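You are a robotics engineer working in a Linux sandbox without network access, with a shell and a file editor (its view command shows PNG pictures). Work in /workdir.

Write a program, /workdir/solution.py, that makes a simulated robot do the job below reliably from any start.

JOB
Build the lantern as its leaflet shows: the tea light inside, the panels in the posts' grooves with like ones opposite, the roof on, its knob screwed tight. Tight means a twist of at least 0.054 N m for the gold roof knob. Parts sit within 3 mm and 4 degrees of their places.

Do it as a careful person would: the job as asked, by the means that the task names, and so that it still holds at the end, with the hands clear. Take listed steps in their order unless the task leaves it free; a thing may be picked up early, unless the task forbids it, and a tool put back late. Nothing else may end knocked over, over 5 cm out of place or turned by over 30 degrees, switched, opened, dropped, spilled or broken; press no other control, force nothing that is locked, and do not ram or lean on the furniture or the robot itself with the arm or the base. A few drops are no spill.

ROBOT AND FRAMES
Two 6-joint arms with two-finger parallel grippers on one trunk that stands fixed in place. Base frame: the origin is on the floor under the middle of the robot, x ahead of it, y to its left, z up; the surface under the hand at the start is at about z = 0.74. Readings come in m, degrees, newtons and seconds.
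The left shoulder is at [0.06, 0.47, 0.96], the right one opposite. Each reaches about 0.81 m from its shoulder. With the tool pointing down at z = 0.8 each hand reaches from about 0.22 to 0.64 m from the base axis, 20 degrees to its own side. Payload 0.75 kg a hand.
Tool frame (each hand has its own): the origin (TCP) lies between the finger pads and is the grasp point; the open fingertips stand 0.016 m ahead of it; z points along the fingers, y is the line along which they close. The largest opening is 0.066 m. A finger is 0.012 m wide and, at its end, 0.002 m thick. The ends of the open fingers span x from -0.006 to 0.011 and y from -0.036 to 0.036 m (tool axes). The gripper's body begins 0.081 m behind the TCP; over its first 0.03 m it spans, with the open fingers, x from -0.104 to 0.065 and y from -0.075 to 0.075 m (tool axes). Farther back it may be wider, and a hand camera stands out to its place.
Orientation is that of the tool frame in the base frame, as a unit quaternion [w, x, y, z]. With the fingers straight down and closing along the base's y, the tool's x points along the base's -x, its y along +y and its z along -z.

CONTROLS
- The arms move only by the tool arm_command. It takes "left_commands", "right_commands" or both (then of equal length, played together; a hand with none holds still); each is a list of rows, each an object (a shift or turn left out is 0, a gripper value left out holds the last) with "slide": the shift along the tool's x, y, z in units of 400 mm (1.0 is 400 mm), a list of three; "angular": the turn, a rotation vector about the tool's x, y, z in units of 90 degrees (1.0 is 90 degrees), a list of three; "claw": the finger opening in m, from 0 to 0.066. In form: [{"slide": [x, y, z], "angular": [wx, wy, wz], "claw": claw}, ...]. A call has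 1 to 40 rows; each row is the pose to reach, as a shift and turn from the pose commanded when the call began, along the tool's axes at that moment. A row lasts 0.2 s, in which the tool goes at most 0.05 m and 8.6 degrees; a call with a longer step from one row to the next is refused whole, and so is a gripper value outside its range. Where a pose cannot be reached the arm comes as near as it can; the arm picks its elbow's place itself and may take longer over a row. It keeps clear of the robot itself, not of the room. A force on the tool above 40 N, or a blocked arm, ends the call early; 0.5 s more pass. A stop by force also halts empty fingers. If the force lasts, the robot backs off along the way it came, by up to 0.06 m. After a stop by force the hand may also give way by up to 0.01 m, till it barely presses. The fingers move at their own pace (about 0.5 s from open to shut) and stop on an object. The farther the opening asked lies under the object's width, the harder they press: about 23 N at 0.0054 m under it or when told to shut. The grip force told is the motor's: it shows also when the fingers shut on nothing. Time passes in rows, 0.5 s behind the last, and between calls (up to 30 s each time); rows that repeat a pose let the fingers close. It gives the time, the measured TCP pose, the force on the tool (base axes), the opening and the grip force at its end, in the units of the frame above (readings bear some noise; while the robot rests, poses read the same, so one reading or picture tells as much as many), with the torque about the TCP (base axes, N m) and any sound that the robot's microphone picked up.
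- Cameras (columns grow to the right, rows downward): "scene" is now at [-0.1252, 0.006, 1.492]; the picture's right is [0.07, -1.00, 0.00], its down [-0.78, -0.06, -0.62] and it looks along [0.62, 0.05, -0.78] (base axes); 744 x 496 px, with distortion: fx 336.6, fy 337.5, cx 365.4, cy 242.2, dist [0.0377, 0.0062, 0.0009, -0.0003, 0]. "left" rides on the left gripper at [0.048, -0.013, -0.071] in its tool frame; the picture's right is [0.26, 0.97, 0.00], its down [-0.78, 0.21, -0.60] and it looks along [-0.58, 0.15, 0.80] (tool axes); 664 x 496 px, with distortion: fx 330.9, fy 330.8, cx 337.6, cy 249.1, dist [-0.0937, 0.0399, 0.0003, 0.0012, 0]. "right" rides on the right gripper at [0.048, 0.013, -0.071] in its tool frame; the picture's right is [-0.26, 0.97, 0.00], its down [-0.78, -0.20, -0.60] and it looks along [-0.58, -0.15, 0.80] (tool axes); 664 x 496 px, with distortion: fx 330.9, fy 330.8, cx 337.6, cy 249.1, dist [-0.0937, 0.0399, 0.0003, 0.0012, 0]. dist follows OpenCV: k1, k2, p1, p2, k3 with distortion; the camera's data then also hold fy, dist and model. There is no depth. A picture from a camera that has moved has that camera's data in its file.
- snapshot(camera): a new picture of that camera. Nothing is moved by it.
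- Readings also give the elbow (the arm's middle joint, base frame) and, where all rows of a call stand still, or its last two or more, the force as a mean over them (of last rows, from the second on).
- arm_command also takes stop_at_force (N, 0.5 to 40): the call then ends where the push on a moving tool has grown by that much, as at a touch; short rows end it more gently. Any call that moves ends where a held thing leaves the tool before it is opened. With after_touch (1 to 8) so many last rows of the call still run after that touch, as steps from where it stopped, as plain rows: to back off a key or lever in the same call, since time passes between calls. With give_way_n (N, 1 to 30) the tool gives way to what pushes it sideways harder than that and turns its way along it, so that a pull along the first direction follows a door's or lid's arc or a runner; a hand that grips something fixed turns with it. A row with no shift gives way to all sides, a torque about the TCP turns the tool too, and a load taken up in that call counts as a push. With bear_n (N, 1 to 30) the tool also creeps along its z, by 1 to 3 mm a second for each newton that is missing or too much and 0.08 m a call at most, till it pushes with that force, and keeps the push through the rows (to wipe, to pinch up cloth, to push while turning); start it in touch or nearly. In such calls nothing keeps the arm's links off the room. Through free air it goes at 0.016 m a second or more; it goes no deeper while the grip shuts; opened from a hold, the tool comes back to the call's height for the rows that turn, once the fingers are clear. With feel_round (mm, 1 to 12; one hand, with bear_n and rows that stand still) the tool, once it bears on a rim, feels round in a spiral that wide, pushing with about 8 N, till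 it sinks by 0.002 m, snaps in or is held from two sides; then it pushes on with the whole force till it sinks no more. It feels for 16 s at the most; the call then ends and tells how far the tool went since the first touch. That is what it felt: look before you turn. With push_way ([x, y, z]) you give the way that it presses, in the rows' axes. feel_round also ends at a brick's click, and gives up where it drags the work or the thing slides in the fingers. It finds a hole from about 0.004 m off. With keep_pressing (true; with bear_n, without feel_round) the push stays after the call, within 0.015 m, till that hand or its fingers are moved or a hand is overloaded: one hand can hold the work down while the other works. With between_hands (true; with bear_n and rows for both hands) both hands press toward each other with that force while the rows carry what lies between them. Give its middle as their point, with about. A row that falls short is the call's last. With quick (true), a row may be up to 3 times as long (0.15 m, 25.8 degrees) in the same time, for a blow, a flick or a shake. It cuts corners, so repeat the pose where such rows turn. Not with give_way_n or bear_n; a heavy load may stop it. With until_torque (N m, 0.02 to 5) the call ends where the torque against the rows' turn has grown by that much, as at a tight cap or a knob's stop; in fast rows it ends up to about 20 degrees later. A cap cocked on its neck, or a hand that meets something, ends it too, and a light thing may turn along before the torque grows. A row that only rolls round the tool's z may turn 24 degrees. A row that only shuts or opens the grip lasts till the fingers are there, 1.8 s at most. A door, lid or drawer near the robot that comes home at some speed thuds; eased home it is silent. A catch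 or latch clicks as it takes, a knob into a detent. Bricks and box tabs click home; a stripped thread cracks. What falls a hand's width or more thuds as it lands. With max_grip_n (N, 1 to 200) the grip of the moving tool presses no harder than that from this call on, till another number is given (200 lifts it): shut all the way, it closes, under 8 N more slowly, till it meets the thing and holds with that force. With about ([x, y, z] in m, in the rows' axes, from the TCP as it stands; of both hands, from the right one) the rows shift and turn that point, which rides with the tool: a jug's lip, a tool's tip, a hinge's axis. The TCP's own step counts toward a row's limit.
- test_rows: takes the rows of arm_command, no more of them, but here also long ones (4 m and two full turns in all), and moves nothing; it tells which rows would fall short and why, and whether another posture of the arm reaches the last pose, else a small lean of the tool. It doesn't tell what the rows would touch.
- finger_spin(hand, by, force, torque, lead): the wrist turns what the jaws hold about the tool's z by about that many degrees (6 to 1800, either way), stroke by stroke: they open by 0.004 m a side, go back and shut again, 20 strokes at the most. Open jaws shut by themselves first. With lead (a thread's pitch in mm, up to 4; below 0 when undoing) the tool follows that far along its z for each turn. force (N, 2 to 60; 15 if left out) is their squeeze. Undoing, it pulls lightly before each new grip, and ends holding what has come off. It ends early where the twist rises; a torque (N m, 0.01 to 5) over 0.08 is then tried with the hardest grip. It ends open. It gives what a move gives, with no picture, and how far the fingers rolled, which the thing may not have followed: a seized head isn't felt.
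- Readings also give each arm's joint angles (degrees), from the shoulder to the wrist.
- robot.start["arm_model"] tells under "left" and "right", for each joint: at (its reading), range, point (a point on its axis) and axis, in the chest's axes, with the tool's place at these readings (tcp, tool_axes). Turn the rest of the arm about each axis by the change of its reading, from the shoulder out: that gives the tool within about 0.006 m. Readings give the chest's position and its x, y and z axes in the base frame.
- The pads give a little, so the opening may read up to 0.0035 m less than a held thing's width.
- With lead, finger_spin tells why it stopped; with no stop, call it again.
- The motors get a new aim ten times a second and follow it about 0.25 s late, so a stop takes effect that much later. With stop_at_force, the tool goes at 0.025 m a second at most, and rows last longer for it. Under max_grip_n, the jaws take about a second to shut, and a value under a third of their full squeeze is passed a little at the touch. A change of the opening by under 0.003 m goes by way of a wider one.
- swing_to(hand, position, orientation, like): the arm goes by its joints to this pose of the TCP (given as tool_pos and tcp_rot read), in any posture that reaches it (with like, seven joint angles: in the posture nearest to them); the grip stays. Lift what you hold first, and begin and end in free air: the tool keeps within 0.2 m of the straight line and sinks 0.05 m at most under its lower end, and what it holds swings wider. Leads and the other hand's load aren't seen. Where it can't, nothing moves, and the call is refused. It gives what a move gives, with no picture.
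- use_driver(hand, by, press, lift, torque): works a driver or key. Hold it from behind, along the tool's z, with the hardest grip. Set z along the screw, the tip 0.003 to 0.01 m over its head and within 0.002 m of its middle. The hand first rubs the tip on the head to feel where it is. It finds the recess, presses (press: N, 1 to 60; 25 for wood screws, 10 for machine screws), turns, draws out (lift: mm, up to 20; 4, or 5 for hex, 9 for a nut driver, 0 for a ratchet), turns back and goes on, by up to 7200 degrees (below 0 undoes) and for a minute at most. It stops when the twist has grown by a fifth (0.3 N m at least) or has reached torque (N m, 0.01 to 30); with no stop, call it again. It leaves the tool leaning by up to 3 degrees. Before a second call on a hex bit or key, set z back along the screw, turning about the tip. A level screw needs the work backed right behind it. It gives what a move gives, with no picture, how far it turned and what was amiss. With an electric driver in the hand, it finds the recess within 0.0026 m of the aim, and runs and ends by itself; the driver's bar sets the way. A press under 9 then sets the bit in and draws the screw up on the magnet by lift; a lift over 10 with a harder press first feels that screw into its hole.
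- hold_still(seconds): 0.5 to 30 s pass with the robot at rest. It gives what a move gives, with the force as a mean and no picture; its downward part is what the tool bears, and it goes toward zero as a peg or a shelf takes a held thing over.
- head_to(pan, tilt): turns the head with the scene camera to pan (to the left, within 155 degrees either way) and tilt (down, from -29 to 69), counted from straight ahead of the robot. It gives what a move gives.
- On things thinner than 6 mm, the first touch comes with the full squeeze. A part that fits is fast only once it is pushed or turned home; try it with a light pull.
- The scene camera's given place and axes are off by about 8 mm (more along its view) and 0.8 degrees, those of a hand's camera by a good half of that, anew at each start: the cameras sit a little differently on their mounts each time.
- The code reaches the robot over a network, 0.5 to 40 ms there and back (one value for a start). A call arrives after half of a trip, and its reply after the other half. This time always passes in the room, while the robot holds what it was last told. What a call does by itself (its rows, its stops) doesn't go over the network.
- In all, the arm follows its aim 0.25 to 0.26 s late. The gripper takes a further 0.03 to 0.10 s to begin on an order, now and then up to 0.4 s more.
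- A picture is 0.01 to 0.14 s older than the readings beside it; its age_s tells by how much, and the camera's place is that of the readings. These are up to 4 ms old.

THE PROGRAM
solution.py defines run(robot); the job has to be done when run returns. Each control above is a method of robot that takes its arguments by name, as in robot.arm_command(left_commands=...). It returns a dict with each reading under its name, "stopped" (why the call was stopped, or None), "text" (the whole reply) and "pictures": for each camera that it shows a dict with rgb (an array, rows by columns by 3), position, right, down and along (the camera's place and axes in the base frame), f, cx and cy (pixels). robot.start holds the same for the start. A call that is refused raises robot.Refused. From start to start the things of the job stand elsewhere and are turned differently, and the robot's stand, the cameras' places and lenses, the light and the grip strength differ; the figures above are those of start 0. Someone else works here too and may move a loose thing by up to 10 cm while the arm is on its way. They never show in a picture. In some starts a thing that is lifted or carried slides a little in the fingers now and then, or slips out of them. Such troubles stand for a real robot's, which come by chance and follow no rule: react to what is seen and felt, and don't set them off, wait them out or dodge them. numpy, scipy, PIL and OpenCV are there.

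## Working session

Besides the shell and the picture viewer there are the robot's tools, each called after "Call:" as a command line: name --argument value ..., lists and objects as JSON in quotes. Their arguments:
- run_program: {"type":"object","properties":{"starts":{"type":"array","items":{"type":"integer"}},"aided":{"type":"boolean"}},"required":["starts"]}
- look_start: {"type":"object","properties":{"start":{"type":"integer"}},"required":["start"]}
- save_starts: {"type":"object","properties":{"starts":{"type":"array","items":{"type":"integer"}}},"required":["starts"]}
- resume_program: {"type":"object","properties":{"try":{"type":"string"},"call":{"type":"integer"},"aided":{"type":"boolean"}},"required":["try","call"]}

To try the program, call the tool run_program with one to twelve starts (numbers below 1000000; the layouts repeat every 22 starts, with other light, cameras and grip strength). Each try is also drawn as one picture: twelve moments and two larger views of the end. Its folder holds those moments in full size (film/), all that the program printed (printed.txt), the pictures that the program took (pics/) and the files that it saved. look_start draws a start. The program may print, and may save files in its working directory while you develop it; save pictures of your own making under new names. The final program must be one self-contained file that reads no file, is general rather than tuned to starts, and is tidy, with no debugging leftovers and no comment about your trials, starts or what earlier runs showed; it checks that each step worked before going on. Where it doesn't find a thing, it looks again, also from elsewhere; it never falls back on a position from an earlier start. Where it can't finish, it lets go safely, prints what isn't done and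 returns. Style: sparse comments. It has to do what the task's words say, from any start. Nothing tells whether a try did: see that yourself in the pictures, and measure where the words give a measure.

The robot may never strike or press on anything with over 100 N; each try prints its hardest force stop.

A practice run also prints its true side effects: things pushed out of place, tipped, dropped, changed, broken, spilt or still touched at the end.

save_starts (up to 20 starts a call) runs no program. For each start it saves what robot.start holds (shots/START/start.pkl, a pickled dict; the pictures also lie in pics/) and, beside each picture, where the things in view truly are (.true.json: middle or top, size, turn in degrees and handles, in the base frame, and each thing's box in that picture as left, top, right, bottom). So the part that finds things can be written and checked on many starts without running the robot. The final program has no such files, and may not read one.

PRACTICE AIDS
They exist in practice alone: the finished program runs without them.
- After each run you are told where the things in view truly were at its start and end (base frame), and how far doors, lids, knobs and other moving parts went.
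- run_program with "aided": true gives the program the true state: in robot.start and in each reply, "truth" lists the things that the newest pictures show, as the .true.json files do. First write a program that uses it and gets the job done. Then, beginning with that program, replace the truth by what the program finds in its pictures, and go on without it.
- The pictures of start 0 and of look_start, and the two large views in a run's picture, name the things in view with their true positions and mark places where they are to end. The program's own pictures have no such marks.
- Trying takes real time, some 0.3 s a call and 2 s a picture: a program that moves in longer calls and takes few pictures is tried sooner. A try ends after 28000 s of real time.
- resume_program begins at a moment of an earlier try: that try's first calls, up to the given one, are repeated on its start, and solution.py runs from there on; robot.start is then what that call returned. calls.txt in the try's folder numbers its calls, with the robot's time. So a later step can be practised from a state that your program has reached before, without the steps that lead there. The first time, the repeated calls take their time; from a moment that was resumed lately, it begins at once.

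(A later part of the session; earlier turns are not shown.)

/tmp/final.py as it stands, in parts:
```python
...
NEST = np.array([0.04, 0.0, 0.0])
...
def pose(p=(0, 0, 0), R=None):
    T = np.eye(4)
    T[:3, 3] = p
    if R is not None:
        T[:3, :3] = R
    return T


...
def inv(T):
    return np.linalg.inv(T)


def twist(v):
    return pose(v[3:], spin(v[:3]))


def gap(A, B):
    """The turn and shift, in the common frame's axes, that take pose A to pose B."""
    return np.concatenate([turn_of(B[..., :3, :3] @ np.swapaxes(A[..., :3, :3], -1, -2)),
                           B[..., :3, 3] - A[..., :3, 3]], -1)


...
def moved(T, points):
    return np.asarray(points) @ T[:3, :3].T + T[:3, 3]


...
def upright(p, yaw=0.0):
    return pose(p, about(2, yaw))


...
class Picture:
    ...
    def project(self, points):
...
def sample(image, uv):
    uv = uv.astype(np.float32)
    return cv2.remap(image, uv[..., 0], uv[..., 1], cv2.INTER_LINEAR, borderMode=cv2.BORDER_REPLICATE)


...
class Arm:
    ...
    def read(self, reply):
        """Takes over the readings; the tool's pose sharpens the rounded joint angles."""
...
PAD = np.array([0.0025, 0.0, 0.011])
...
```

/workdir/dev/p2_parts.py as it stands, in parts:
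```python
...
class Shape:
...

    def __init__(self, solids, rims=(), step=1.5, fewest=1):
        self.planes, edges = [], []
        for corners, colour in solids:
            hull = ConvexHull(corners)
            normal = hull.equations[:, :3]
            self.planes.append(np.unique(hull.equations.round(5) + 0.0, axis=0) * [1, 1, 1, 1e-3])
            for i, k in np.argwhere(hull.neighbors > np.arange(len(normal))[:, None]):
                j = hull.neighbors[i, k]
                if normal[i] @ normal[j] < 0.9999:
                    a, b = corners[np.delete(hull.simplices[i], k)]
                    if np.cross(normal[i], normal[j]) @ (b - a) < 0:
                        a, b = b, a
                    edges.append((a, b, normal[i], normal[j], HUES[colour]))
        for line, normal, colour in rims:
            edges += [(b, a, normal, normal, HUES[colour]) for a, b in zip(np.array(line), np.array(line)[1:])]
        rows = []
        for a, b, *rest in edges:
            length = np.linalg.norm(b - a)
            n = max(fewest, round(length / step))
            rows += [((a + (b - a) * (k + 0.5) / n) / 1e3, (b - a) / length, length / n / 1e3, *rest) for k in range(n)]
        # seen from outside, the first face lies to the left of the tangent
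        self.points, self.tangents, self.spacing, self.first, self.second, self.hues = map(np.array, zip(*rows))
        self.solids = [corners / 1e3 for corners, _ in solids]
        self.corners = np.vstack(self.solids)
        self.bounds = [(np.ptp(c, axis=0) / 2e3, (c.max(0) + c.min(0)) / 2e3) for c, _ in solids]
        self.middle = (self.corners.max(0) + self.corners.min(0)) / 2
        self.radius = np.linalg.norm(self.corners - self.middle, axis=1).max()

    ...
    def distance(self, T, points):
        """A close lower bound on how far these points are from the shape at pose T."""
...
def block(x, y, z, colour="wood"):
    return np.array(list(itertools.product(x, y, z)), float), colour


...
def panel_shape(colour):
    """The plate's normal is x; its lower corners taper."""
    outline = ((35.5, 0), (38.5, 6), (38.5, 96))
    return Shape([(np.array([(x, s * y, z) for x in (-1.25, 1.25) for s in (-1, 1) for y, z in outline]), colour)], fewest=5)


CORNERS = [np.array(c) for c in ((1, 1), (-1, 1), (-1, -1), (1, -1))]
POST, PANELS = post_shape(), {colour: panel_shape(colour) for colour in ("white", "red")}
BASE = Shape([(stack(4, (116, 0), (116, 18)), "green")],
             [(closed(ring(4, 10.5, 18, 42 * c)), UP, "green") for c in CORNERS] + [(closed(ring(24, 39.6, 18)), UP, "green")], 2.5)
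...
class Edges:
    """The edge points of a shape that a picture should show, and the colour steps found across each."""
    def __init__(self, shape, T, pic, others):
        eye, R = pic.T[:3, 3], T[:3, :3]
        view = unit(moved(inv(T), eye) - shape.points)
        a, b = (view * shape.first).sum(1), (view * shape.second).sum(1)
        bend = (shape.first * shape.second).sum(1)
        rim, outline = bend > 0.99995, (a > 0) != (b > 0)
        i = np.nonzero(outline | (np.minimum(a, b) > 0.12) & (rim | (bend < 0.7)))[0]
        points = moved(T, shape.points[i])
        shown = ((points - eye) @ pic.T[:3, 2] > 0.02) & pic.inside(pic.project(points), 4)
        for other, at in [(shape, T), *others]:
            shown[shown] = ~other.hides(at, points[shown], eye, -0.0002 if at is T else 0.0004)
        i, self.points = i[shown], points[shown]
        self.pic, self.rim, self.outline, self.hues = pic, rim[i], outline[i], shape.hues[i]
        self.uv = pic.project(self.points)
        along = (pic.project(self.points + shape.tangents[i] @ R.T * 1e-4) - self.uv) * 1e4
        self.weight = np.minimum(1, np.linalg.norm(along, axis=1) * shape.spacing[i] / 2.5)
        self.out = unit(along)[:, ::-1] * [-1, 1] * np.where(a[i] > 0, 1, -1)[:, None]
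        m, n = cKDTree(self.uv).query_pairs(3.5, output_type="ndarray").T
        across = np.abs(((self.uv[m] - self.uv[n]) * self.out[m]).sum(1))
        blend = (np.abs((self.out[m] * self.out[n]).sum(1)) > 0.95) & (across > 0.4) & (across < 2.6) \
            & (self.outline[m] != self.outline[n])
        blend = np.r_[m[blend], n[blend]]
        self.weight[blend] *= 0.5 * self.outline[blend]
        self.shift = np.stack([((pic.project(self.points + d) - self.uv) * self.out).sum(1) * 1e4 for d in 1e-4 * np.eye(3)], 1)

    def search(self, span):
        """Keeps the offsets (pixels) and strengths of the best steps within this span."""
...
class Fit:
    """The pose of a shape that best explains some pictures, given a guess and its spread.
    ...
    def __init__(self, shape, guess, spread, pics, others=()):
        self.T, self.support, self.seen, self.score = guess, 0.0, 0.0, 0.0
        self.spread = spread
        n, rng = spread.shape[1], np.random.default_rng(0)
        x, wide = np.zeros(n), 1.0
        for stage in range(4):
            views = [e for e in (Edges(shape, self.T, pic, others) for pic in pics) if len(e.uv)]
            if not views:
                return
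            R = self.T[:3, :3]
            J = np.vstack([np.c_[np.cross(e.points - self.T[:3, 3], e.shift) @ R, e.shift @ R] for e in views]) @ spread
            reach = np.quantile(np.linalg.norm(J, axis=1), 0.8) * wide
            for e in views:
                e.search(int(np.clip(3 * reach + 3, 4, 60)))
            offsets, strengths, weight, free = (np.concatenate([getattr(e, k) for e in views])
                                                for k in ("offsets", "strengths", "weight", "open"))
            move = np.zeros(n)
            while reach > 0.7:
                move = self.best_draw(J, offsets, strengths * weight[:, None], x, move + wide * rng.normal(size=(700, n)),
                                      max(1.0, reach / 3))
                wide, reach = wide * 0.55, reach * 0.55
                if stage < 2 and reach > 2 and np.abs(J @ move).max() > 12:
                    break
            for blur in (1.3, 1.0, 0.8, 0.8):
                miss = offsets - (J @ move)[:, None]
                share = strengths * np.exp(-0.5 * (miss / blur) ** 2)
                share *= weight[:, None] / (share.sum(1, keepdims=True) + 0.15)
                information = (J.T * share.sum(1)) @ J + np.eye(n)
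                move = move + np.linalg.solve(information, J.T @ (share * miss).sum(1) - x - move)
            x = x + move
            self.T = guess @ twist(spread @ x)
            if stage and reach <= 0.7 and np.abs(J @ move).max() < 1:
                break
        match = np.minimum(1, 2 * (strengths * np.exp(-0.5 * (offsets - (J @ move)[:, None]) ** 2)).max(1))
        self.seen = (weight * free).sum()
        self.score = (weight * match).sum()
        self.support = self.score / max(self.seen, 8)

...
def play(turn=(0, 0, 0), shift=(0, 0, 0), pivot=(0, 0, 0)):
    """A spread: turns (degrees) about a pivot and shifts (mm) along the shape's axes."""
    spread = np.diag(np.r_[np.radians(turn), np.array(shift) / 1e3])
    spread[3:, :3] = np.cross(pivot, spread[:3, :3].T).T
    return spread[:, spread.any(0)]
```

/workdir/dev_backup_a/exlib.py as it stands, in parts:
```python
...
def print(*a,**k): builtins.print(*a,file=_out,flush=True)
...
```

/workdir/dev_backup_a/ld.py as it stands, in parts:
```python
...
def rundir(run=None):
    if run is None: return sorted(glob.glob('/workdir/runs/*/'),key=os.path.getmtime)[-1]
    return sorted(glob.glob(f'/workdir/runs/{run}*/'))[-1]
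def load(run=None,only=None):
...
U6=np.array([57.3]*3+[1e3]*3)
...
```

View /tmp/m.png

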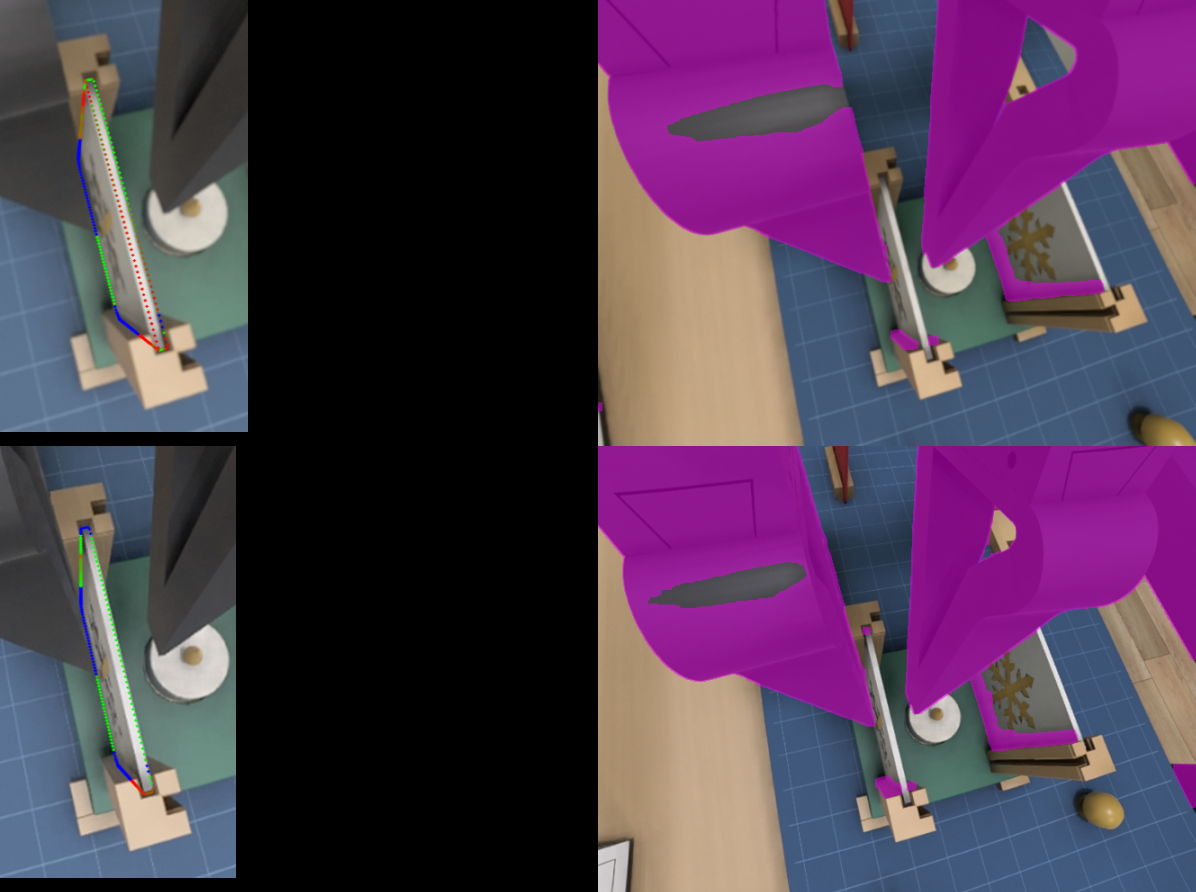

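```bash
cd /workdir/dev; cat > /tmp/v.py <<'E'
exec(open('ld.py').read().split("if __name__")[0])
def note(*a): pass
def lastpic(run,k): return [int(l.split()[1]) for l in open(rundir(run)+'out.txt').read().split('check panel')[k].split('\n') if l.startswith('  pic')][-1]
posts=[(POST,pose(NEST)@upright(np.r_[0.042*c,0.005],90*k)) for k,c in enumerate(CORNERS)]
for run in ('040_start112','040_start113','040_start110'):
    n=lastpic(run,1); p=load(run,[n])[n]
    T=upright((0.082,0,0.018),0)
    for others in ([],posts,posts+[(BASE,pose(NEST))]):
        e=Edges(PANELS['white'],T,p,others); e.search(4)
        f=Fit(PANELS['white'],T,play((1,1.5,1),(1,1,4)),[p],others)
        print(run,len(e.uv),e.weight.sum().round(),gap(T,f.T)*U6,round(f.support,2),round(f.seen))
E
python3 /tmp/v.py
```

```text
040_start112 289 195.0 [-0.3   0.29 -0.6  -0.25  0.93 -2.49] 0.85 152
040_start112 135 133.0 [ 0.07  0.6  -0.57  0.44 -0.06  5.26] 0.89 127
040_start112 90 90.0 [ 0.07  0.6  -0.57  0.45 -0.05  5.27] 0.92 123
040_start113 238 138.0 [ 0.33  0.21 -0.27 -0.59 -0.32  0.92] 0.96 93
040_start113 90 86.0 [-0.04  0.18 -0.22 -0.58  0.    0.44] 1.0 66
040_start113 45 45.0 [-0.03 -0.16 -0.22 -0.04  0.    0.08] 1.0 43
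040_start110 238 149.0 [ 0.52  0.16 -0.09 -0.66 -0.27  0.1 ] 0.91 112
040_start110 90 89.0 [ 0.07  0.17 -0.02 -0.62  0.    0.53] 0.99 68
040_start110 45 45.0 [ 0.   -0.2   0.02 -0.05 -0.    0.12] 1.0 45
```

```bash
cd /workdir/dev; cat > /tmp/v.py <<'E'
exec(open('ld.py').read().split("if __name__")[0])
def note(*a): pass
def lastpic(run,k): return [int(l.split()[1]) for l in open(rundir(run)+'out.txt').read().split('check panel')[k].split('\n') if l.startswith('  pic')][-1]
for run in ('040_start112','040_start113','040_start110','040_start115'):
    n=lastpic(run,0); p=load(run,[n])[n]
    xs=np.arange(-4,4.01,0.5)
    pts=np.array([[(-0.002+x*1e-3,y,0.114) for x in xs] for y in np.arange(-0.01,0.01,0.001)])
    uv=p.project(pts); v=sample(p.rgb.astype(np.float32),uv).mean(0).mean(1)
    print(run,'px/mm %.2f'%(np.linalg.norm(uv[10,0]-uv[10,-1])/8),p.T[:3,3]*1e3); print('  ',v.round().astype(int))
    # sharpness at a finger edge
    g=p.rgb.astype(np.float32).mean(2); gx=np.hypot(*np.gradient(g)); print('   grad q',np.quantile(gx,[0.5,0.99,0.999]).round(1))
E
python3 /tmp/v.py; grep "^held fit" ../runs/040_start112/out.txt | sed -n '1,24p' | cut -c1-100
```

```text
040_start112 px/mm 2.78 [ 17.04  22.61 228.91]
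   [ 50  49  49  51  49  57 109 167 184 184 182 168 138 122 122 121 118]
   grad q [ 0.8 27.6 42. ]
040_start113 px/mm 2.66 [ 11.39  26.36 235.51]
   [ 45  45  45  55  56  69 153 191 189 189 188 152 124 123 116 103  90]
   grad q [ 0.8 36.8 64.5]
040_start110 px/mm 2.93 [ 11.97  19.67 225.02]
   [ 64  61  61  59  59  67  92 172 201 199 197 192 160 139 140 135 123]
   grad q [ 0.8 32.7 57. ]
040_start115 px/mm 2.66 [  9.65  26.94 235.81]
   [ 48  53  67  66  65  63 100 209 209 208 209 196 151 149 139 116 102]
   grad q [ 0.9 45.2 84.3]
held fit 3.5 [ 0.26 -0.26  0.23 -0.59 -0.    0.08] 0.918 76.207
held fit 3.5 [-0.07  0.1   0.16  0.11  0.06  0.27] 0.938 96.444
held fit 3.5 [ 0.11 -0.11 -0.06  0.1  -0.11  0.15] 0.83 123.913
held fit 3.5 [ 0.33 -0.43  0.04 -0.07 -0.07 -0.05] 0.841 122.378
held fit 3.5 [-0.09  0.11  0.05  0.16  0.09 -0.21] 0.871 114.864
held fit 3.5 [-0.36  1.42  0.71  2.28  0.78 -0.26] 0.631 216.093
held fit 3.5 [ 0.19 -0.86 -0.09 -1.6  -0.27  0.09] 0.652 199.131
held fit 3.5 [-0.01  0.04 -0.2   0.09 -0.13  0.1 ] 0.666 203.37
held fit 3.5 [-1.11  0.82  0.93  1.52  1.94 -0.42] 0.696 232.399
held fit 3.5 [ 0.3  -0.98  0.26 -1.47 -0.28  0.25] 0.733 225.882
held fit 3.5 [ 0.15  0.06 -0.16  0.18 -0.23 -0.16] 0.749 213.447
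held fit 3.5 [ 0.13  0.19 -0.14  0.86 -0.16 -0.31] 0.632 231.578
held fit 3.5 [ 0.11  0.15  0.64  0.05 -0.04  0.42] 0.732 213.523
held fit 3.5 [-0.04 -0.14 -0.41  0.05  0.04 -0.27] 0.745 219.518
held fit 3.5 [ 0.66  1.37  0.42  2.51 -0.61 -0.56] 0.757 341.393
held fit 3.5 [ 0.17 -1.46 -0.65 -2.36 -0.52  0.58] 0.882 319.928
held fit 3.5 [-0.06  0.05  0.12  0.17  0.15  0.  ] 0.9 327.365
held fit 3.5 [ 0.22  0.21 -0.1   0.29  0.05 -0.85] 0.994 103.937
held fit 3.5 [-0.07 -0.13 -0.17 -0.08  0.29 -0.53] 0.968 106.368
held fit 3.5 [ 0.04  0.01 -0.    0.03  0.12 -0.49] 0.974 103.393
held fit 3.5 [ 0.02  0.02 -0.02 -0.06  0.05 -0.46] 0.974 100.42
held fit 3.5 [ 1.27  0.02  0.37  0.08 -1.89 -0.26] 1.0 47.0
held fit 3.5 [ 0.25  0.29  0.07  0.39 -0.35 -0.05] 0.98 49.0
held fit 3.5 [ 0.07  0.2  -0.1   0.32  0.25 -0.59] 0.982 104.15
```

```bash
cd /workdir/dev; python3 - <<'E'
def sub(f,a,b,n=1):
    s=open(f).read(); assert s.count(a)>=1,(f,a); open(f,'w').write(s.replace(a,b))
f='p2_parts.py'
sub(f,'''    def __init__(self, solids, rims=(), step=1.5, fewest=1):
        self.planes, edges = [], []
''','''    def __init__(self, solids, rims=(), step=1.5, fewest=1, swell=0.0):
        self.planes, edges, self.swell = [], [], swell / 1e3
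''')
sub(f,'''    """The plate's normal is x; its lower corners taper."""''','''    """The plate's normal is x; its lower corners taper. Blur swells so thin a plate, so its thickness tells no distance."""''')
sub(f,'''for y, z in outline]), colour)], fewest=5)''','''for y, z in outline]), colour)],
                 fewest=5, swell=0.2)''')
sub(f,'''for d in 1e-4 * np.eye(3)], 1)
''','''for d in 1e-4 * np.eye(3)], 1)
        self.swell = shape.swell * (self.shift @ R * (shape.first + shape.second)[i]).sum(1)
''')
sub(f,'''        n, rng = spread.shape[1], np.random.default_rng(0)
''','''        n, rng = spread.shape[1] + 1, np.random.default_rng(0)
''')
sub(f,'''e.shift @ R] for e in views]) @ spread
''','''e.shift @ R] for e in views]) @ spread
            J = np.c_[J, np.concatenate([e.swell for e in views])]
''')
sub(f,'''            x = x + move
            self.T = guess @ twist(spread @ x)
''','''            x[:-1] += move[:-1]
            self.T = guess @ twist(spread @ x[:-1])
''')
sub(f,'np.abs(J @ move).max() < 1:','np.abs(J[:, :-1] @ move[:-1]).max() < 1:')
sub(f,'reach = np.quantile(np.linalg.norm(J, axis=1), 0.8) * wide','reach = np.quantile(np.linalg.norm(J[:, :-1], axis=1), 0.8) * wide')
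E
cat > t_held.py <<'E'
exec(open('ld.py').read().split("if __name__")[0])
def note(*a): pass
posts=[(POST,pose(NEST)@upright(np.r_[0.042*c,0.005],90*k)) for k,c in enumerate(CORNERS)]+[(BASE,pose(NEST))]
for r in sorted(sum((glob.glob('/workdir/runs/%s*/'%a) for a in sys.argv[1:]),[])):
    L=open(r+'out.txt').read().split('=== state post5')[1].split('=== state panel9')[0]
    nums=[int(l.split()[1]) for l in L.split('\n') if l.startswith('  pic')][:40]
    P=load(r.split('/')[-2],nums); res={}; base=None
    for n,p in P.items():
        if p.name!='right': continue
        for t in p.truth:
            if t['name']=='lantern base': base=t
        if base is None: continue
        B=upright(np.array(base['centre'])-[0,0,0.009],base['yaw']+90)@pose(-NEST)
        for t in p.truth:
            if 'panel' in t['name'] and 0.865<t['foot_top_z'][0]<0.88 and t['tilt']<1 and p.width<0.004:
                sh=PANELS['white' if 'white' in t['name'] else 'red']
                T0=inv(B)@upright(np.array(t['centre'])-[0,0,0.048],t['yaw']+90)
                tool=p.tool; h=inv(tool)@T0; pad=moved(inv(h),PAD); T0=T0@pose((pad[0],0,0))
                for sw in (0,0.0002,0.0004):
                    sh.swell=sw; hold=inv(tool)@T0
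                    for it in range(4):
                        R,q=hold[:3,:3],hold[:3,3]
                        to=np.block([[R.T,np.zeros((3,3))],[-R.T@np.cross(np.eye(3),q),R.T]])
                        f=Fit(sh,tool@hold,to@play((1.2,2.5*3.5,1.2),(1.5*3.5,0.6,1.5*3.5),PAD),[p],posts); hold=inv(tool)@f.T
                    res.setdefault(sw,[]).append(np.r_[(f.T-T0)[2,3]*1e3,f.support])
    print(r.split('/')[-2],*['| %.1f: n%d dz %.2f sd %.2f s%.2f'%(k*1e3,len(v),np.mean(v,0)[0],np.std(v,0)[0],np.mean(v,0)[1]) for k,v in res.items()],flush=True)
E
(python3 t_held.py 039 > /tmp/a.txt 2>&1 & python3 t_held.py 040 > /tmp/b.txt 2>&1; wait); cat /tmp/a.txt /tmp/b.txt
```

```text
039_start67 | 0.0: n5 dz -0.60 sd 1.36 s0.90 | 0.2: n5 dz -0.74 sd 1.92 s0.91 | 0.4: n5 dz 0.16 sd 1.15 s0.92
039_start70 | 0.0: n4 dz 1.10 sd 0.49 s0.87 | 0.2: n4 dz 0.37 sd 0.11 s0.87 | 0.4: n4 dz 0.22 sd 0.26 s0.87
039_start72 | 0.0: n4 dz 1.70 sd 0.73 s0.88 | 0.2: n4 dz -0.26 sd 0.44 s0.87 | 0.4: n4 dz -0.66 sd 0.65 s0.87
039_start76 | 0.0: n4 dz 0.53 sd 0.37 s0.85 | 0.2: n4 dz -0.84 sd 1.08 s0.86 | 0.4: n4 dz -0.22 sd 0.34 s0.85
039_start78 | 0.0: n4 dz 0.51 sd 0.58 s0.93 | 0.2: n4 dz -3.90 sd 7.34 s0.94 | 0.4: n4 dz -3.98 sd 7.35 s0.94
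039_start80 | 0.0: n4 dz 0.19 sd 0.48 s0.94 | 0.2: n4 dz 0.31 sd 0.31 s0.94 | 0.4: n4 dz -0.20 sd 0.97 s0.94
040_start110 | 0.0: n4 dz 1.51 sd 0.68 s0.85 | 0.2: n4 dz 0.45 sd 0.69 s0.85 | 0.4: n4 dz -0.43 sd 0.46 s0.86
040_start112 | 0.0: n6 dz 2.52 sd 0.37 s0.95 | 0.2: n6 dz -0.18 sd 0.24 s0.94 | 0.4: n6 dz -0.53 sd 0.23 s0.95
040_start113 | 0.0: n5 dz 1.21 sd 0.71 s0.90 | 0.2: n5 dz -0.44 sd 0.30 s0.91 | 0.4: n5 dz -0.67 sd 0.45 s0.91
040_start115 | 0.0: n5 dz -0.12 sd 0.92 s0.93 | 0.2: n5 dz 0.26 sd 0.41 s0.94 | 0.4: n5 dz 0.25 sd 0.43 s0.94
040_start117 | 0.0: n4 dz 1.17 sd 0.67 s0.89 | 0.2: n4 dz -0.25 sd 0.07 s0.89 | 0.4: n4 dz -0.41 sd 0.23 s0.89
040_start118 | 0.0: n4 dz 0.42 sd 0.29 s0.92 | 0.2: n4 dz 0.23 sd 0.16 s0.94 | 0.4: n4 dz -0.21 sd 0.67 s0.93
040_start119 | 0.0: n3 dz 1.61 sd 1.50 s0.90 | 0.2: n3 dz 0.02 sd 0.12 s0.93 | 0.4: n3 dz -0.92 sd 0.82 s0.92
040_start121 | 0.0: n5 dz 0.23 sd 0.38 s0.95 | 0.2: n5 dz 0.12 sd 0.32 s0.94 | 0.4: n5 dz 0.12 sd 0.32 s0.94
```

```bash
cd /workdir/dev; ls; wc -l p*.py; cat p2_parts.py
```

```text
a1.py
a2.py
a3.py
a4.py
cal.pkl
dbg.py
dims.py
e1.py
e10.py
e11.py
e12.py
e13.py
e14.py
e15.py
e2.py
e3.py
e4.py
e5.py
e6.py
e7.py
e8.py
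e9.py
ev.py
ex.py
exlib.py
fake.py
grid0.png
grid1.png
k0.py
kn.py
ld.py
m1.py
mk.sh
mont.py
o.sh
old_p6.txt
p1_core.py
p2_parts.py
p3_plan.py
p4_rig.py
p5_find.py
p6_build.py
p7_job.py
pl.py
rs.sh
sh.py
st.py
strip.py
t.py
t_board.py
t_cast.py
t_find.py
t_held.py
t_plan.py
t_stage.py
und.py
v0.py
v1.py
v2.py
x1.py
  461 p1_core.py
  241 p2_parts.py
  218 p3_plan.py
  108 p4_rig.py
  118 p5_find.py
  456 p6_build.py
  247 p7_job.py
   16 pl.py
 1865 total


# ---------------------------------------------------------------- parts

def box(size, centre=(0, 0, 0)):
    return np.array(list(itertools.product((-0.5, 0.5), repeat=3))) * size + centre


def ring(sides, width, z, centre=(0, 0)):
    """A regular polygon of this width across its flats."""
    a = (np.arange(sides) + 0.5) * 2 * math.pi / sides
    return np.c_[np.c_[np.cos(a), np.sin(a)] * width / 2 / math.cos(math.pi / sides) + centre, np.full(sides, z)]


def stack(sides, *levels):
    return np.vstack([ring(sides, *level) for level in levels])


def closed(line):
    return np.vstack([line, line[:1]])


class Shape:
    """Convex solids and the rims of hollows in them (in mm), with points along all their edges."""

    def __init__(self, solids, rims=(), step=1.5, fewest=1, swell=0.0):
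        self.planes, edges, self.swell = [], [], swell / 1e3
        for corners, colour in solids:
            hull = ConvexHull(corners)
            normal = hull.equations[:, :3]
            self.planes.append(np.unique(hull.equations.round(5) + 0.0, axis=0) * [1, 1, 1, 1e-3])
            for i, k in np.argwhere(hull.neighbors > np.arange(len(normal))[:, None]):
                j = hull.neighbors[i, k]
                if normal[i] @ normal[j] < 0.9999:
                    a, b = corners[np.delete(hull.simplices[i], k)]
                    if np.cross(normal[i], normal[j]) @ (b - a) < 0:
                        a, b = b, a
                    edges.append((a, b, normal[i], normal[j], HUES[colour]))
        for line, normal, colour in rims:
            edges += [(b, a, normal, normal, HUES[colour]) for a, b in zip(np.array(line), np.array(line)[1:])]
        rows = []
        for a, b, *rest in edges:
            length = np.linalg.norm(b - a)
            n = max(fewest, round(length / step))
            rows += [((a + (b - a) * (k + 0.5) / n) / 1e3, (b - a) / length, length / n / 1e3, *rest) for k in range(n)]
        # seen from outside, the first face lies to the left of the tangent
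        self.points, self.tangents, self.spacing, self.first, self.second, self.hues = map(np.array, zip(*rows))
        self.solids = [corners / 1e3 for corners, _ in solids]
        self.corners = np.vstack(self.solids)
        self.bounds = [(np.ptp(c, axis=0) / 2e3, (c.max(0) + c.min(0)) / 2e3) for c, _ in solids]
        self.middle = (self.corners.max(0) + self.corners.min(0)) / 2
        self.radius = np.linalg.norm(self.corners - self.middle, axis=1).max()

    def hides(self, T, points, eye, grown=-0.0002):
        """Which of these points the shape, at pose T, hides from the eye."""
        back = inv(T)
        p = moved(back, points)
        way = moved(back, eye) - p
        near = np.linalg.norm(np.cross(self.middle - p, unit(way)), axis=1) < self.radius + abs(grown)
        hidden = np.zeros(len(p), bool)
        for planes in self.planes if near.any() else ():
            out, rate = p[near] @ planes[:, :3].T + planes[:, 3] - grown, way[near] @ planes[:, :3].T
            t = -out / np.where(np.abs(rate) < 1e-9, 1e-9, rate)
            hidden[near] |= np.where(rate <= -1e-9, t, 0).max(1, initial=0) < np.where(rate > -1e-9, t, 1).min(1, initial=1)
        return hidden

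    def distance(self, T, points):
        """A close lower bound on how far these points are from the shape at pose T."""
        p = moved(inv(T), points)
        least = np.full(p.shape[:-1], np.inf)
        for planes, (half, centre) in zip(self.planes, self.bounds):
            out = np.abs(p - centre) - half
            d = np.sqrt((np.maximum(out, 0) ** 2).sum(-1)) + np.minimum(out.max(-1), 0)
            near = d < 0.04
            d[near] = np.maximum(d[near], (p[near] @ planes[:, :3].T + planes[:, 3]).max(-1, initial=-1))
            least = np.minimum(least, d)
        return least


def block(x, y, z, colour="wood"):
    return np.array(list(itertools.product(x, y, z)), float), colour


def post_shape():
    """Grooves face -x and -y; the origin is under the tenon."""
    rims = []
    for turn in (np.eye(3), about(2, 90)):
        for line, normal in (([(-8, 1.7, 110), (-8, 1.7, 22)], (-1, 0, 0)), ([(-8, -1.7, 22), (-8, -1.7, 110)], (-1, 0, 0)),
                             ([(-8, -2.3, 113), (-3, -2.3, 113), (-3, 2.3, 113), (-8, 2.3, 113)], UP)):
            rims.append((np.array(line) @ turn.T, turn @ normal, "wood"))
    return Shape([(stack(4, (16, 13), (16, 113)), "wood"), (stack(4, (7.6, 0), (10, 1.2), (10, 20)), "wood")], rims, 1.2)


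def panel_shape(colour):
    """The plate's normal is x; its lower corners taper. Blur swells so thin a plate, so its thickness tells no distance."""
    outline = ((35.5, 0), (38.5, 6), (38.5, 96))
    return Shape([(np.array([(x, s * y, z) for x in (-1.25, 1.25) for s in (-1, 1) for y, z in outline]), colour)],
                 fewest=5, swell=0.2)


CORNERS = [np.array(c) for c in ((1, 1), (-1, 1), (-1, -1), (1, -1))]
POST, PANELS = post_shape(), {colour: panel_shape(colour) for colour in ("white", "red")}
BASE = Shape([(stack(4, (116, 0), (116, 18)), "green")],
             [(closed(ring(4, 10.5, 18, 42 * c)), UP, "green") for c in CORNERS] + [(closed(ring(24, 39.6, 18)), UP, "green")], 2.5)
LIGHT = Shape([(stack(24, (37.8, 0), (37.8, 19.2)), "white"), (stack(12, (5, 18), (9, 25.7), (1, 38)), "gold")])
ROOF = Shape([(stack(4, (113.8, 0), (113.8, 10)), "green"), (stack(4, (113.8, 10), (28, 34)), "green"),
              (stack(4, (29.8, 32), (29.8, 50.5)), "white"), (stack(12, (5.5, 48), (5.5, 58.5)), "gold")], step=3)
KNOB = Shape([(stack(24, (17.8, 0), (17.8, 14)), "gold"),
              (stack(24, (24.8, 11.8), (24.8, 22), (16, 28), (4, 30.3)), "gold")], step=1)
RACK_SEATS = [(-0.09, -0.145 - 0.05 * k, 0.001) for k in range(4)]
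STAND_SEATS = [(0.1, -0.15, 0), (0.1, 0.15, 0), (0.06, -0.27, 0), (0.06, 0.27, 0)]
PLATE, PLATE_TOP = (Shape([block((-165, 165), (-360, 360), (-depth, 0), "blue")], step=6) for depth in (12, 0.1))
HOLDERS = [Shape([block((-105, -75), (-315, -125), (0, 14))], step=4),
           Shape([block((-26.5, 106.5), (-66.5, 66.5), (0, 8))], step=50)] + \
          [Shape([block((1e3 * x - 10, 1e3 * x + 10), (1e3 * y - 30, 1e3 * y + 30), (0, 16))], step=4) for x, y, _ in STAND_SEATS]
TABLE = Shape([block((-1500, 1500), (-1500, 1500), (-50, -12))], step=1000)
# what stands behind and beside the board's own place, and the robot's stand in the robot's frame
SURROUNDINGS = Shape([block((200, 900), (-300, 1200), (-12, 270)), block((104, 230), (379, 505), (-12, 64)),
                      block((94, 110), (395, 485), (55, 65)),
                      block((-300, 300), (465, 1200), (-12, -4))], step=1000)
ROBOT_STAND = Shape([block((-400, 185), (-800, 800), (0, 865)), block((-40, 150), (-560, -380), (0, 1000)),
                     block((-40, 150), (380, 560), (0, 1000))], step=1000)
HAND_BULK = Shape([block((-30, 30), (-60, 60), (-70, 16)), block((-114, 65), (-78, 78), (-138, -70)),
                   block((-40, 40), (-40, 40), (-240, -138))], step=1000)
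LINK_BULK = Shape([block((-45, 45), (-45, 45), (-45, 320))], step=1000)


# ---------------------------------------------------------------- finding a shape's pose from its edges

class Edges:
    """The edge points of a shape that a picture should show, and the colour steps found across each."""

    def __init__(self, shape, T, pic, others):
        eye, R = pic.T[:3, 3], T[:3, :3]
        view = unit(moved(inv(T), eye) - shape.points)
        a, b = (view * shape.first).sum(1), (view * shape.second).sum(1)
        bend = (shape.first * shape.second).sum(1)
        rim, outline = bend > 0.99995, (a > 0) != (b > 0)
        i = np.nonzero(outline | (np.minimum(a, b) > 0.12) & (rim | (bend < 0.7)))[0]
        points = moved(T, shape.points[i])
        shown = ((points - eye) @ pic.T[:3, 2] > 0.02) & pic.inside(pic.project(points), 4)
        for other, at in [(shape, T), *others]:
            shown[shown] = ~other.hides(at, points[shown], eye, -0.0002 if at is T else 0.0004)
        i, self.points = i[shown], points[shown]
        self.pic, self.rim, self.outline, self.hues = pic, rim[i], outline[i], shape.hues[i]
        self.uv = pic.project(self.points)
        along = (pic.project(self.points + shape.tangents[i] @ R.T * 1e-4) - self.uv) * 1e4
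        self.weight = np.minimum(1, np.linalg.norm(along, axis=1) * shape.spacing[i] / 2.5)
        self.out = unit(along)[:, ::-1] * [-1, 1] * np.where(a[i] > 0, 1, -1)[:, None]
        m, n = cKDTree(self.uv).query_pairs(3.5, output_type="ndarray").T
        across = np.abs(((self.uv[m] - self.uv[n]) * self.out[m]).sum(1))
        blend = (np.abs((self.out[m] * self.out[n]).sum(1)) > 0.95) & (across > 0.4) & (across < 2.6) \
            & (self.outline[m] != self.outline[n])
        blend = np.r_[m[blend], n[blend]]
        self.weight[blend] *= 0.5 * self.outline[blend]
        self.shift = np.stack([((pic.project(self.points + d) - self.uv) * self.out).sum(1) * 1e4 for d in 1e-4 * np.eye(3)], 1)
        self.swell = shape.swell * (self.shift @ R * (shape.first + shape.second)[i]).sum(1)

    def search(self, span):
        """Keeps the offsets (pixels) and strengths of the best steps within this span."""
        d = np.arange(-span - 4, span + 4.1, 0.5)
        uv = self.uv[:, None] + d[:, None] * self.out[:, None]
        side = self.out[:, None, ::-1] * [-1.2, 1.2]
        before, on, after = (sample(self.pic.soft, uv + k * side) for k in (-1, 0, 1))
        colour = (before + on + after) / 3
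        step = np.zeros_like(colour)
        step[:, 1:-1] = colour[:, 2:] - colour[:, :-2]
        size = np.sqrt((step ** 2).sum(2) + 4 * ((step - step.mean(2, keepdims=True)) ** 2).sum(2))
        straight = (step ** 2).sum(2) / ((step ** 2).sum(2) + (((after - before) / 2.4) ** 2).sum(2) + 1)
        like = likeness(sample(self.pic.hue, uv), self.hues[:, None])
        inner, outer = np.roll(like, 5, 1), np.roll(like, -5, 1)
        kind = np.where(self.outline[:, None], 1 - 0.6 * outer,
                        np.where(self.rim[:, None], np.where(step.sum(2) < 0, 1, 1 - outer), 0.7 * outer))
        blocked = (sample(self.pic.robot.view(np.uint8), uv) > 0) | ~self.pic.inside(uv, 2)
        lower, upper = np.roll(size, 1, 1), np.roll(size, -1, 1)
        peak = (size > lower) & (size >= upper) & (np.abs(d) <= span) & ~blocked
        strength = peak * np.tanh(size / (colour.mean(2) + 25) / 0.13) * straight ** 2 * (0.05 + 0.95 * inner) * kind
        offset = d + 0.25 * (upper - lower) / np.maximum(2 * size - lower - upper, 1e-6)
        best = np.argsort(-strength, 1)[:, :5]
        self.offsets, self.strengths = np.take_along_axis(offset, best, 1), np.take_along_axis(strength, best, 1)
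        self.open = ~blocked[:, len(d) // 2]


class Fit:
    """The pose of a shape that best explains some pictures, given a guess and its spread.

    The spread's columns are the turns and shifts, in the shape's own axes, that are to be expected."""

    def __init__(self, shape, guess, spread, pics, others=()):
        self.T, self.support, self.seen, self.score = guess, 0.0, 0.0, 0.0
        self.spread = spread
        n, rng = spread.shape[1] + 1, np.random.default_rng(0)
        x, wide = np.zeros(n), 1.0
        for stage in range(4):
            views = [e for e in (Edges(shape, self.T, pic, others) for pic in pics) if len(e.uv)]
            if not views:
                return
            R = self.T[:3, :3]
            J = np.vstack([np.c_[np.cross(e.points - self.T[:3, 3], e.shift) @ R, e.shift @ R] for e in views]) @ spread
            J = np.c_[J, np.concatenate([e.swell for e in views])]
            reach = np.quantile(np.linalg.norm(J[:, :-1], axis=1), 0.8) * wide
            for e in views:
                e.search(int(np.clip(3 * reach + 3, 4, 60)))
            offsets, strengths, weight, free = (np.concatenate([getattr(e, k) for e in views])
                                                for k in ("offsets", "strengths", "weight", "open"))
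            move = np.zeros(n)
            while reach > 0.7:
                move = self.best_draw(J, offsets, strengths * weight[:, None], x, move + wide * rng.normal(size=(700, n)),
                                      max(1.0, reach / 3))
                wide, reach = wide * 0.55, reach * 0.55
                if stage < 2 and reach > 2 and np.abs(J @ move).max() > 12:
                    break
            for blur in (1.3, 1.0, 0.8, 0.8):
                miss = offsets - (J @ move)[:, None]
                share = strengths * np.exp(-0.5 * (miss / blur) ** 2)
                share *= weight[:, None] / (share.sum(1, keepdims=True) + 0.15)
                information = (J.T * share.sum(1)) @ J + np.eye(n)
                move = move + np.linalg.solve(information, J.T @ (share * miss).sum(1) - x - move)
            x[:-1] += move[:-1]
            self.T = guess @ twist(spread @ x[:-1])
            if stage and reach <= 0.7 and np.abs(J[:, :-1] @ move[:-1]).max() < 1:
                break
        match = np.minimum(1, 2 * (strengths * np.exp(-0.5 * (offsets - (J @ move)[:, None]) ** 2)).max(1))
        self.seen = (weight * free).sum()
        self.score = (weight * match).sum()
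        self.support = self.score / max(self.seen, 8)

    @staticmethod
    def best_draw(J, offsets, strengths, x, draws, blur):
        d = np.arange(-130, 131) / 2
        table = (strengths[..., None] * np.exp(-0.5 * ((offsets[..., None] - d) / blur) ** 2)).max(1)
        draws[0] = draws.mean(0)
        where = np.clip(2 * J @ draws.T + 130.5, 0, 260).astype(int)
        return draws[(np.take_along_axis(table, where, 1).sum(0) - 0.5 * ((x + draws) ** 2).sum(1)).argmax()]


def play(turn=(0, 0, 0), shift=(0, 0, 0), pivot=(0, 0, 0)):
    """A spread: turns (degrees) about a pivot and shifts (mm) along the shape's axes."""
    spread = np.diag(np.r_[np.radians(turn), np.array(shift) / 1e3])
    spread[3:, :3] = np.cross(pivot, spread[:3, :3].T).T
    return spread[:, spread.any(0)]
```

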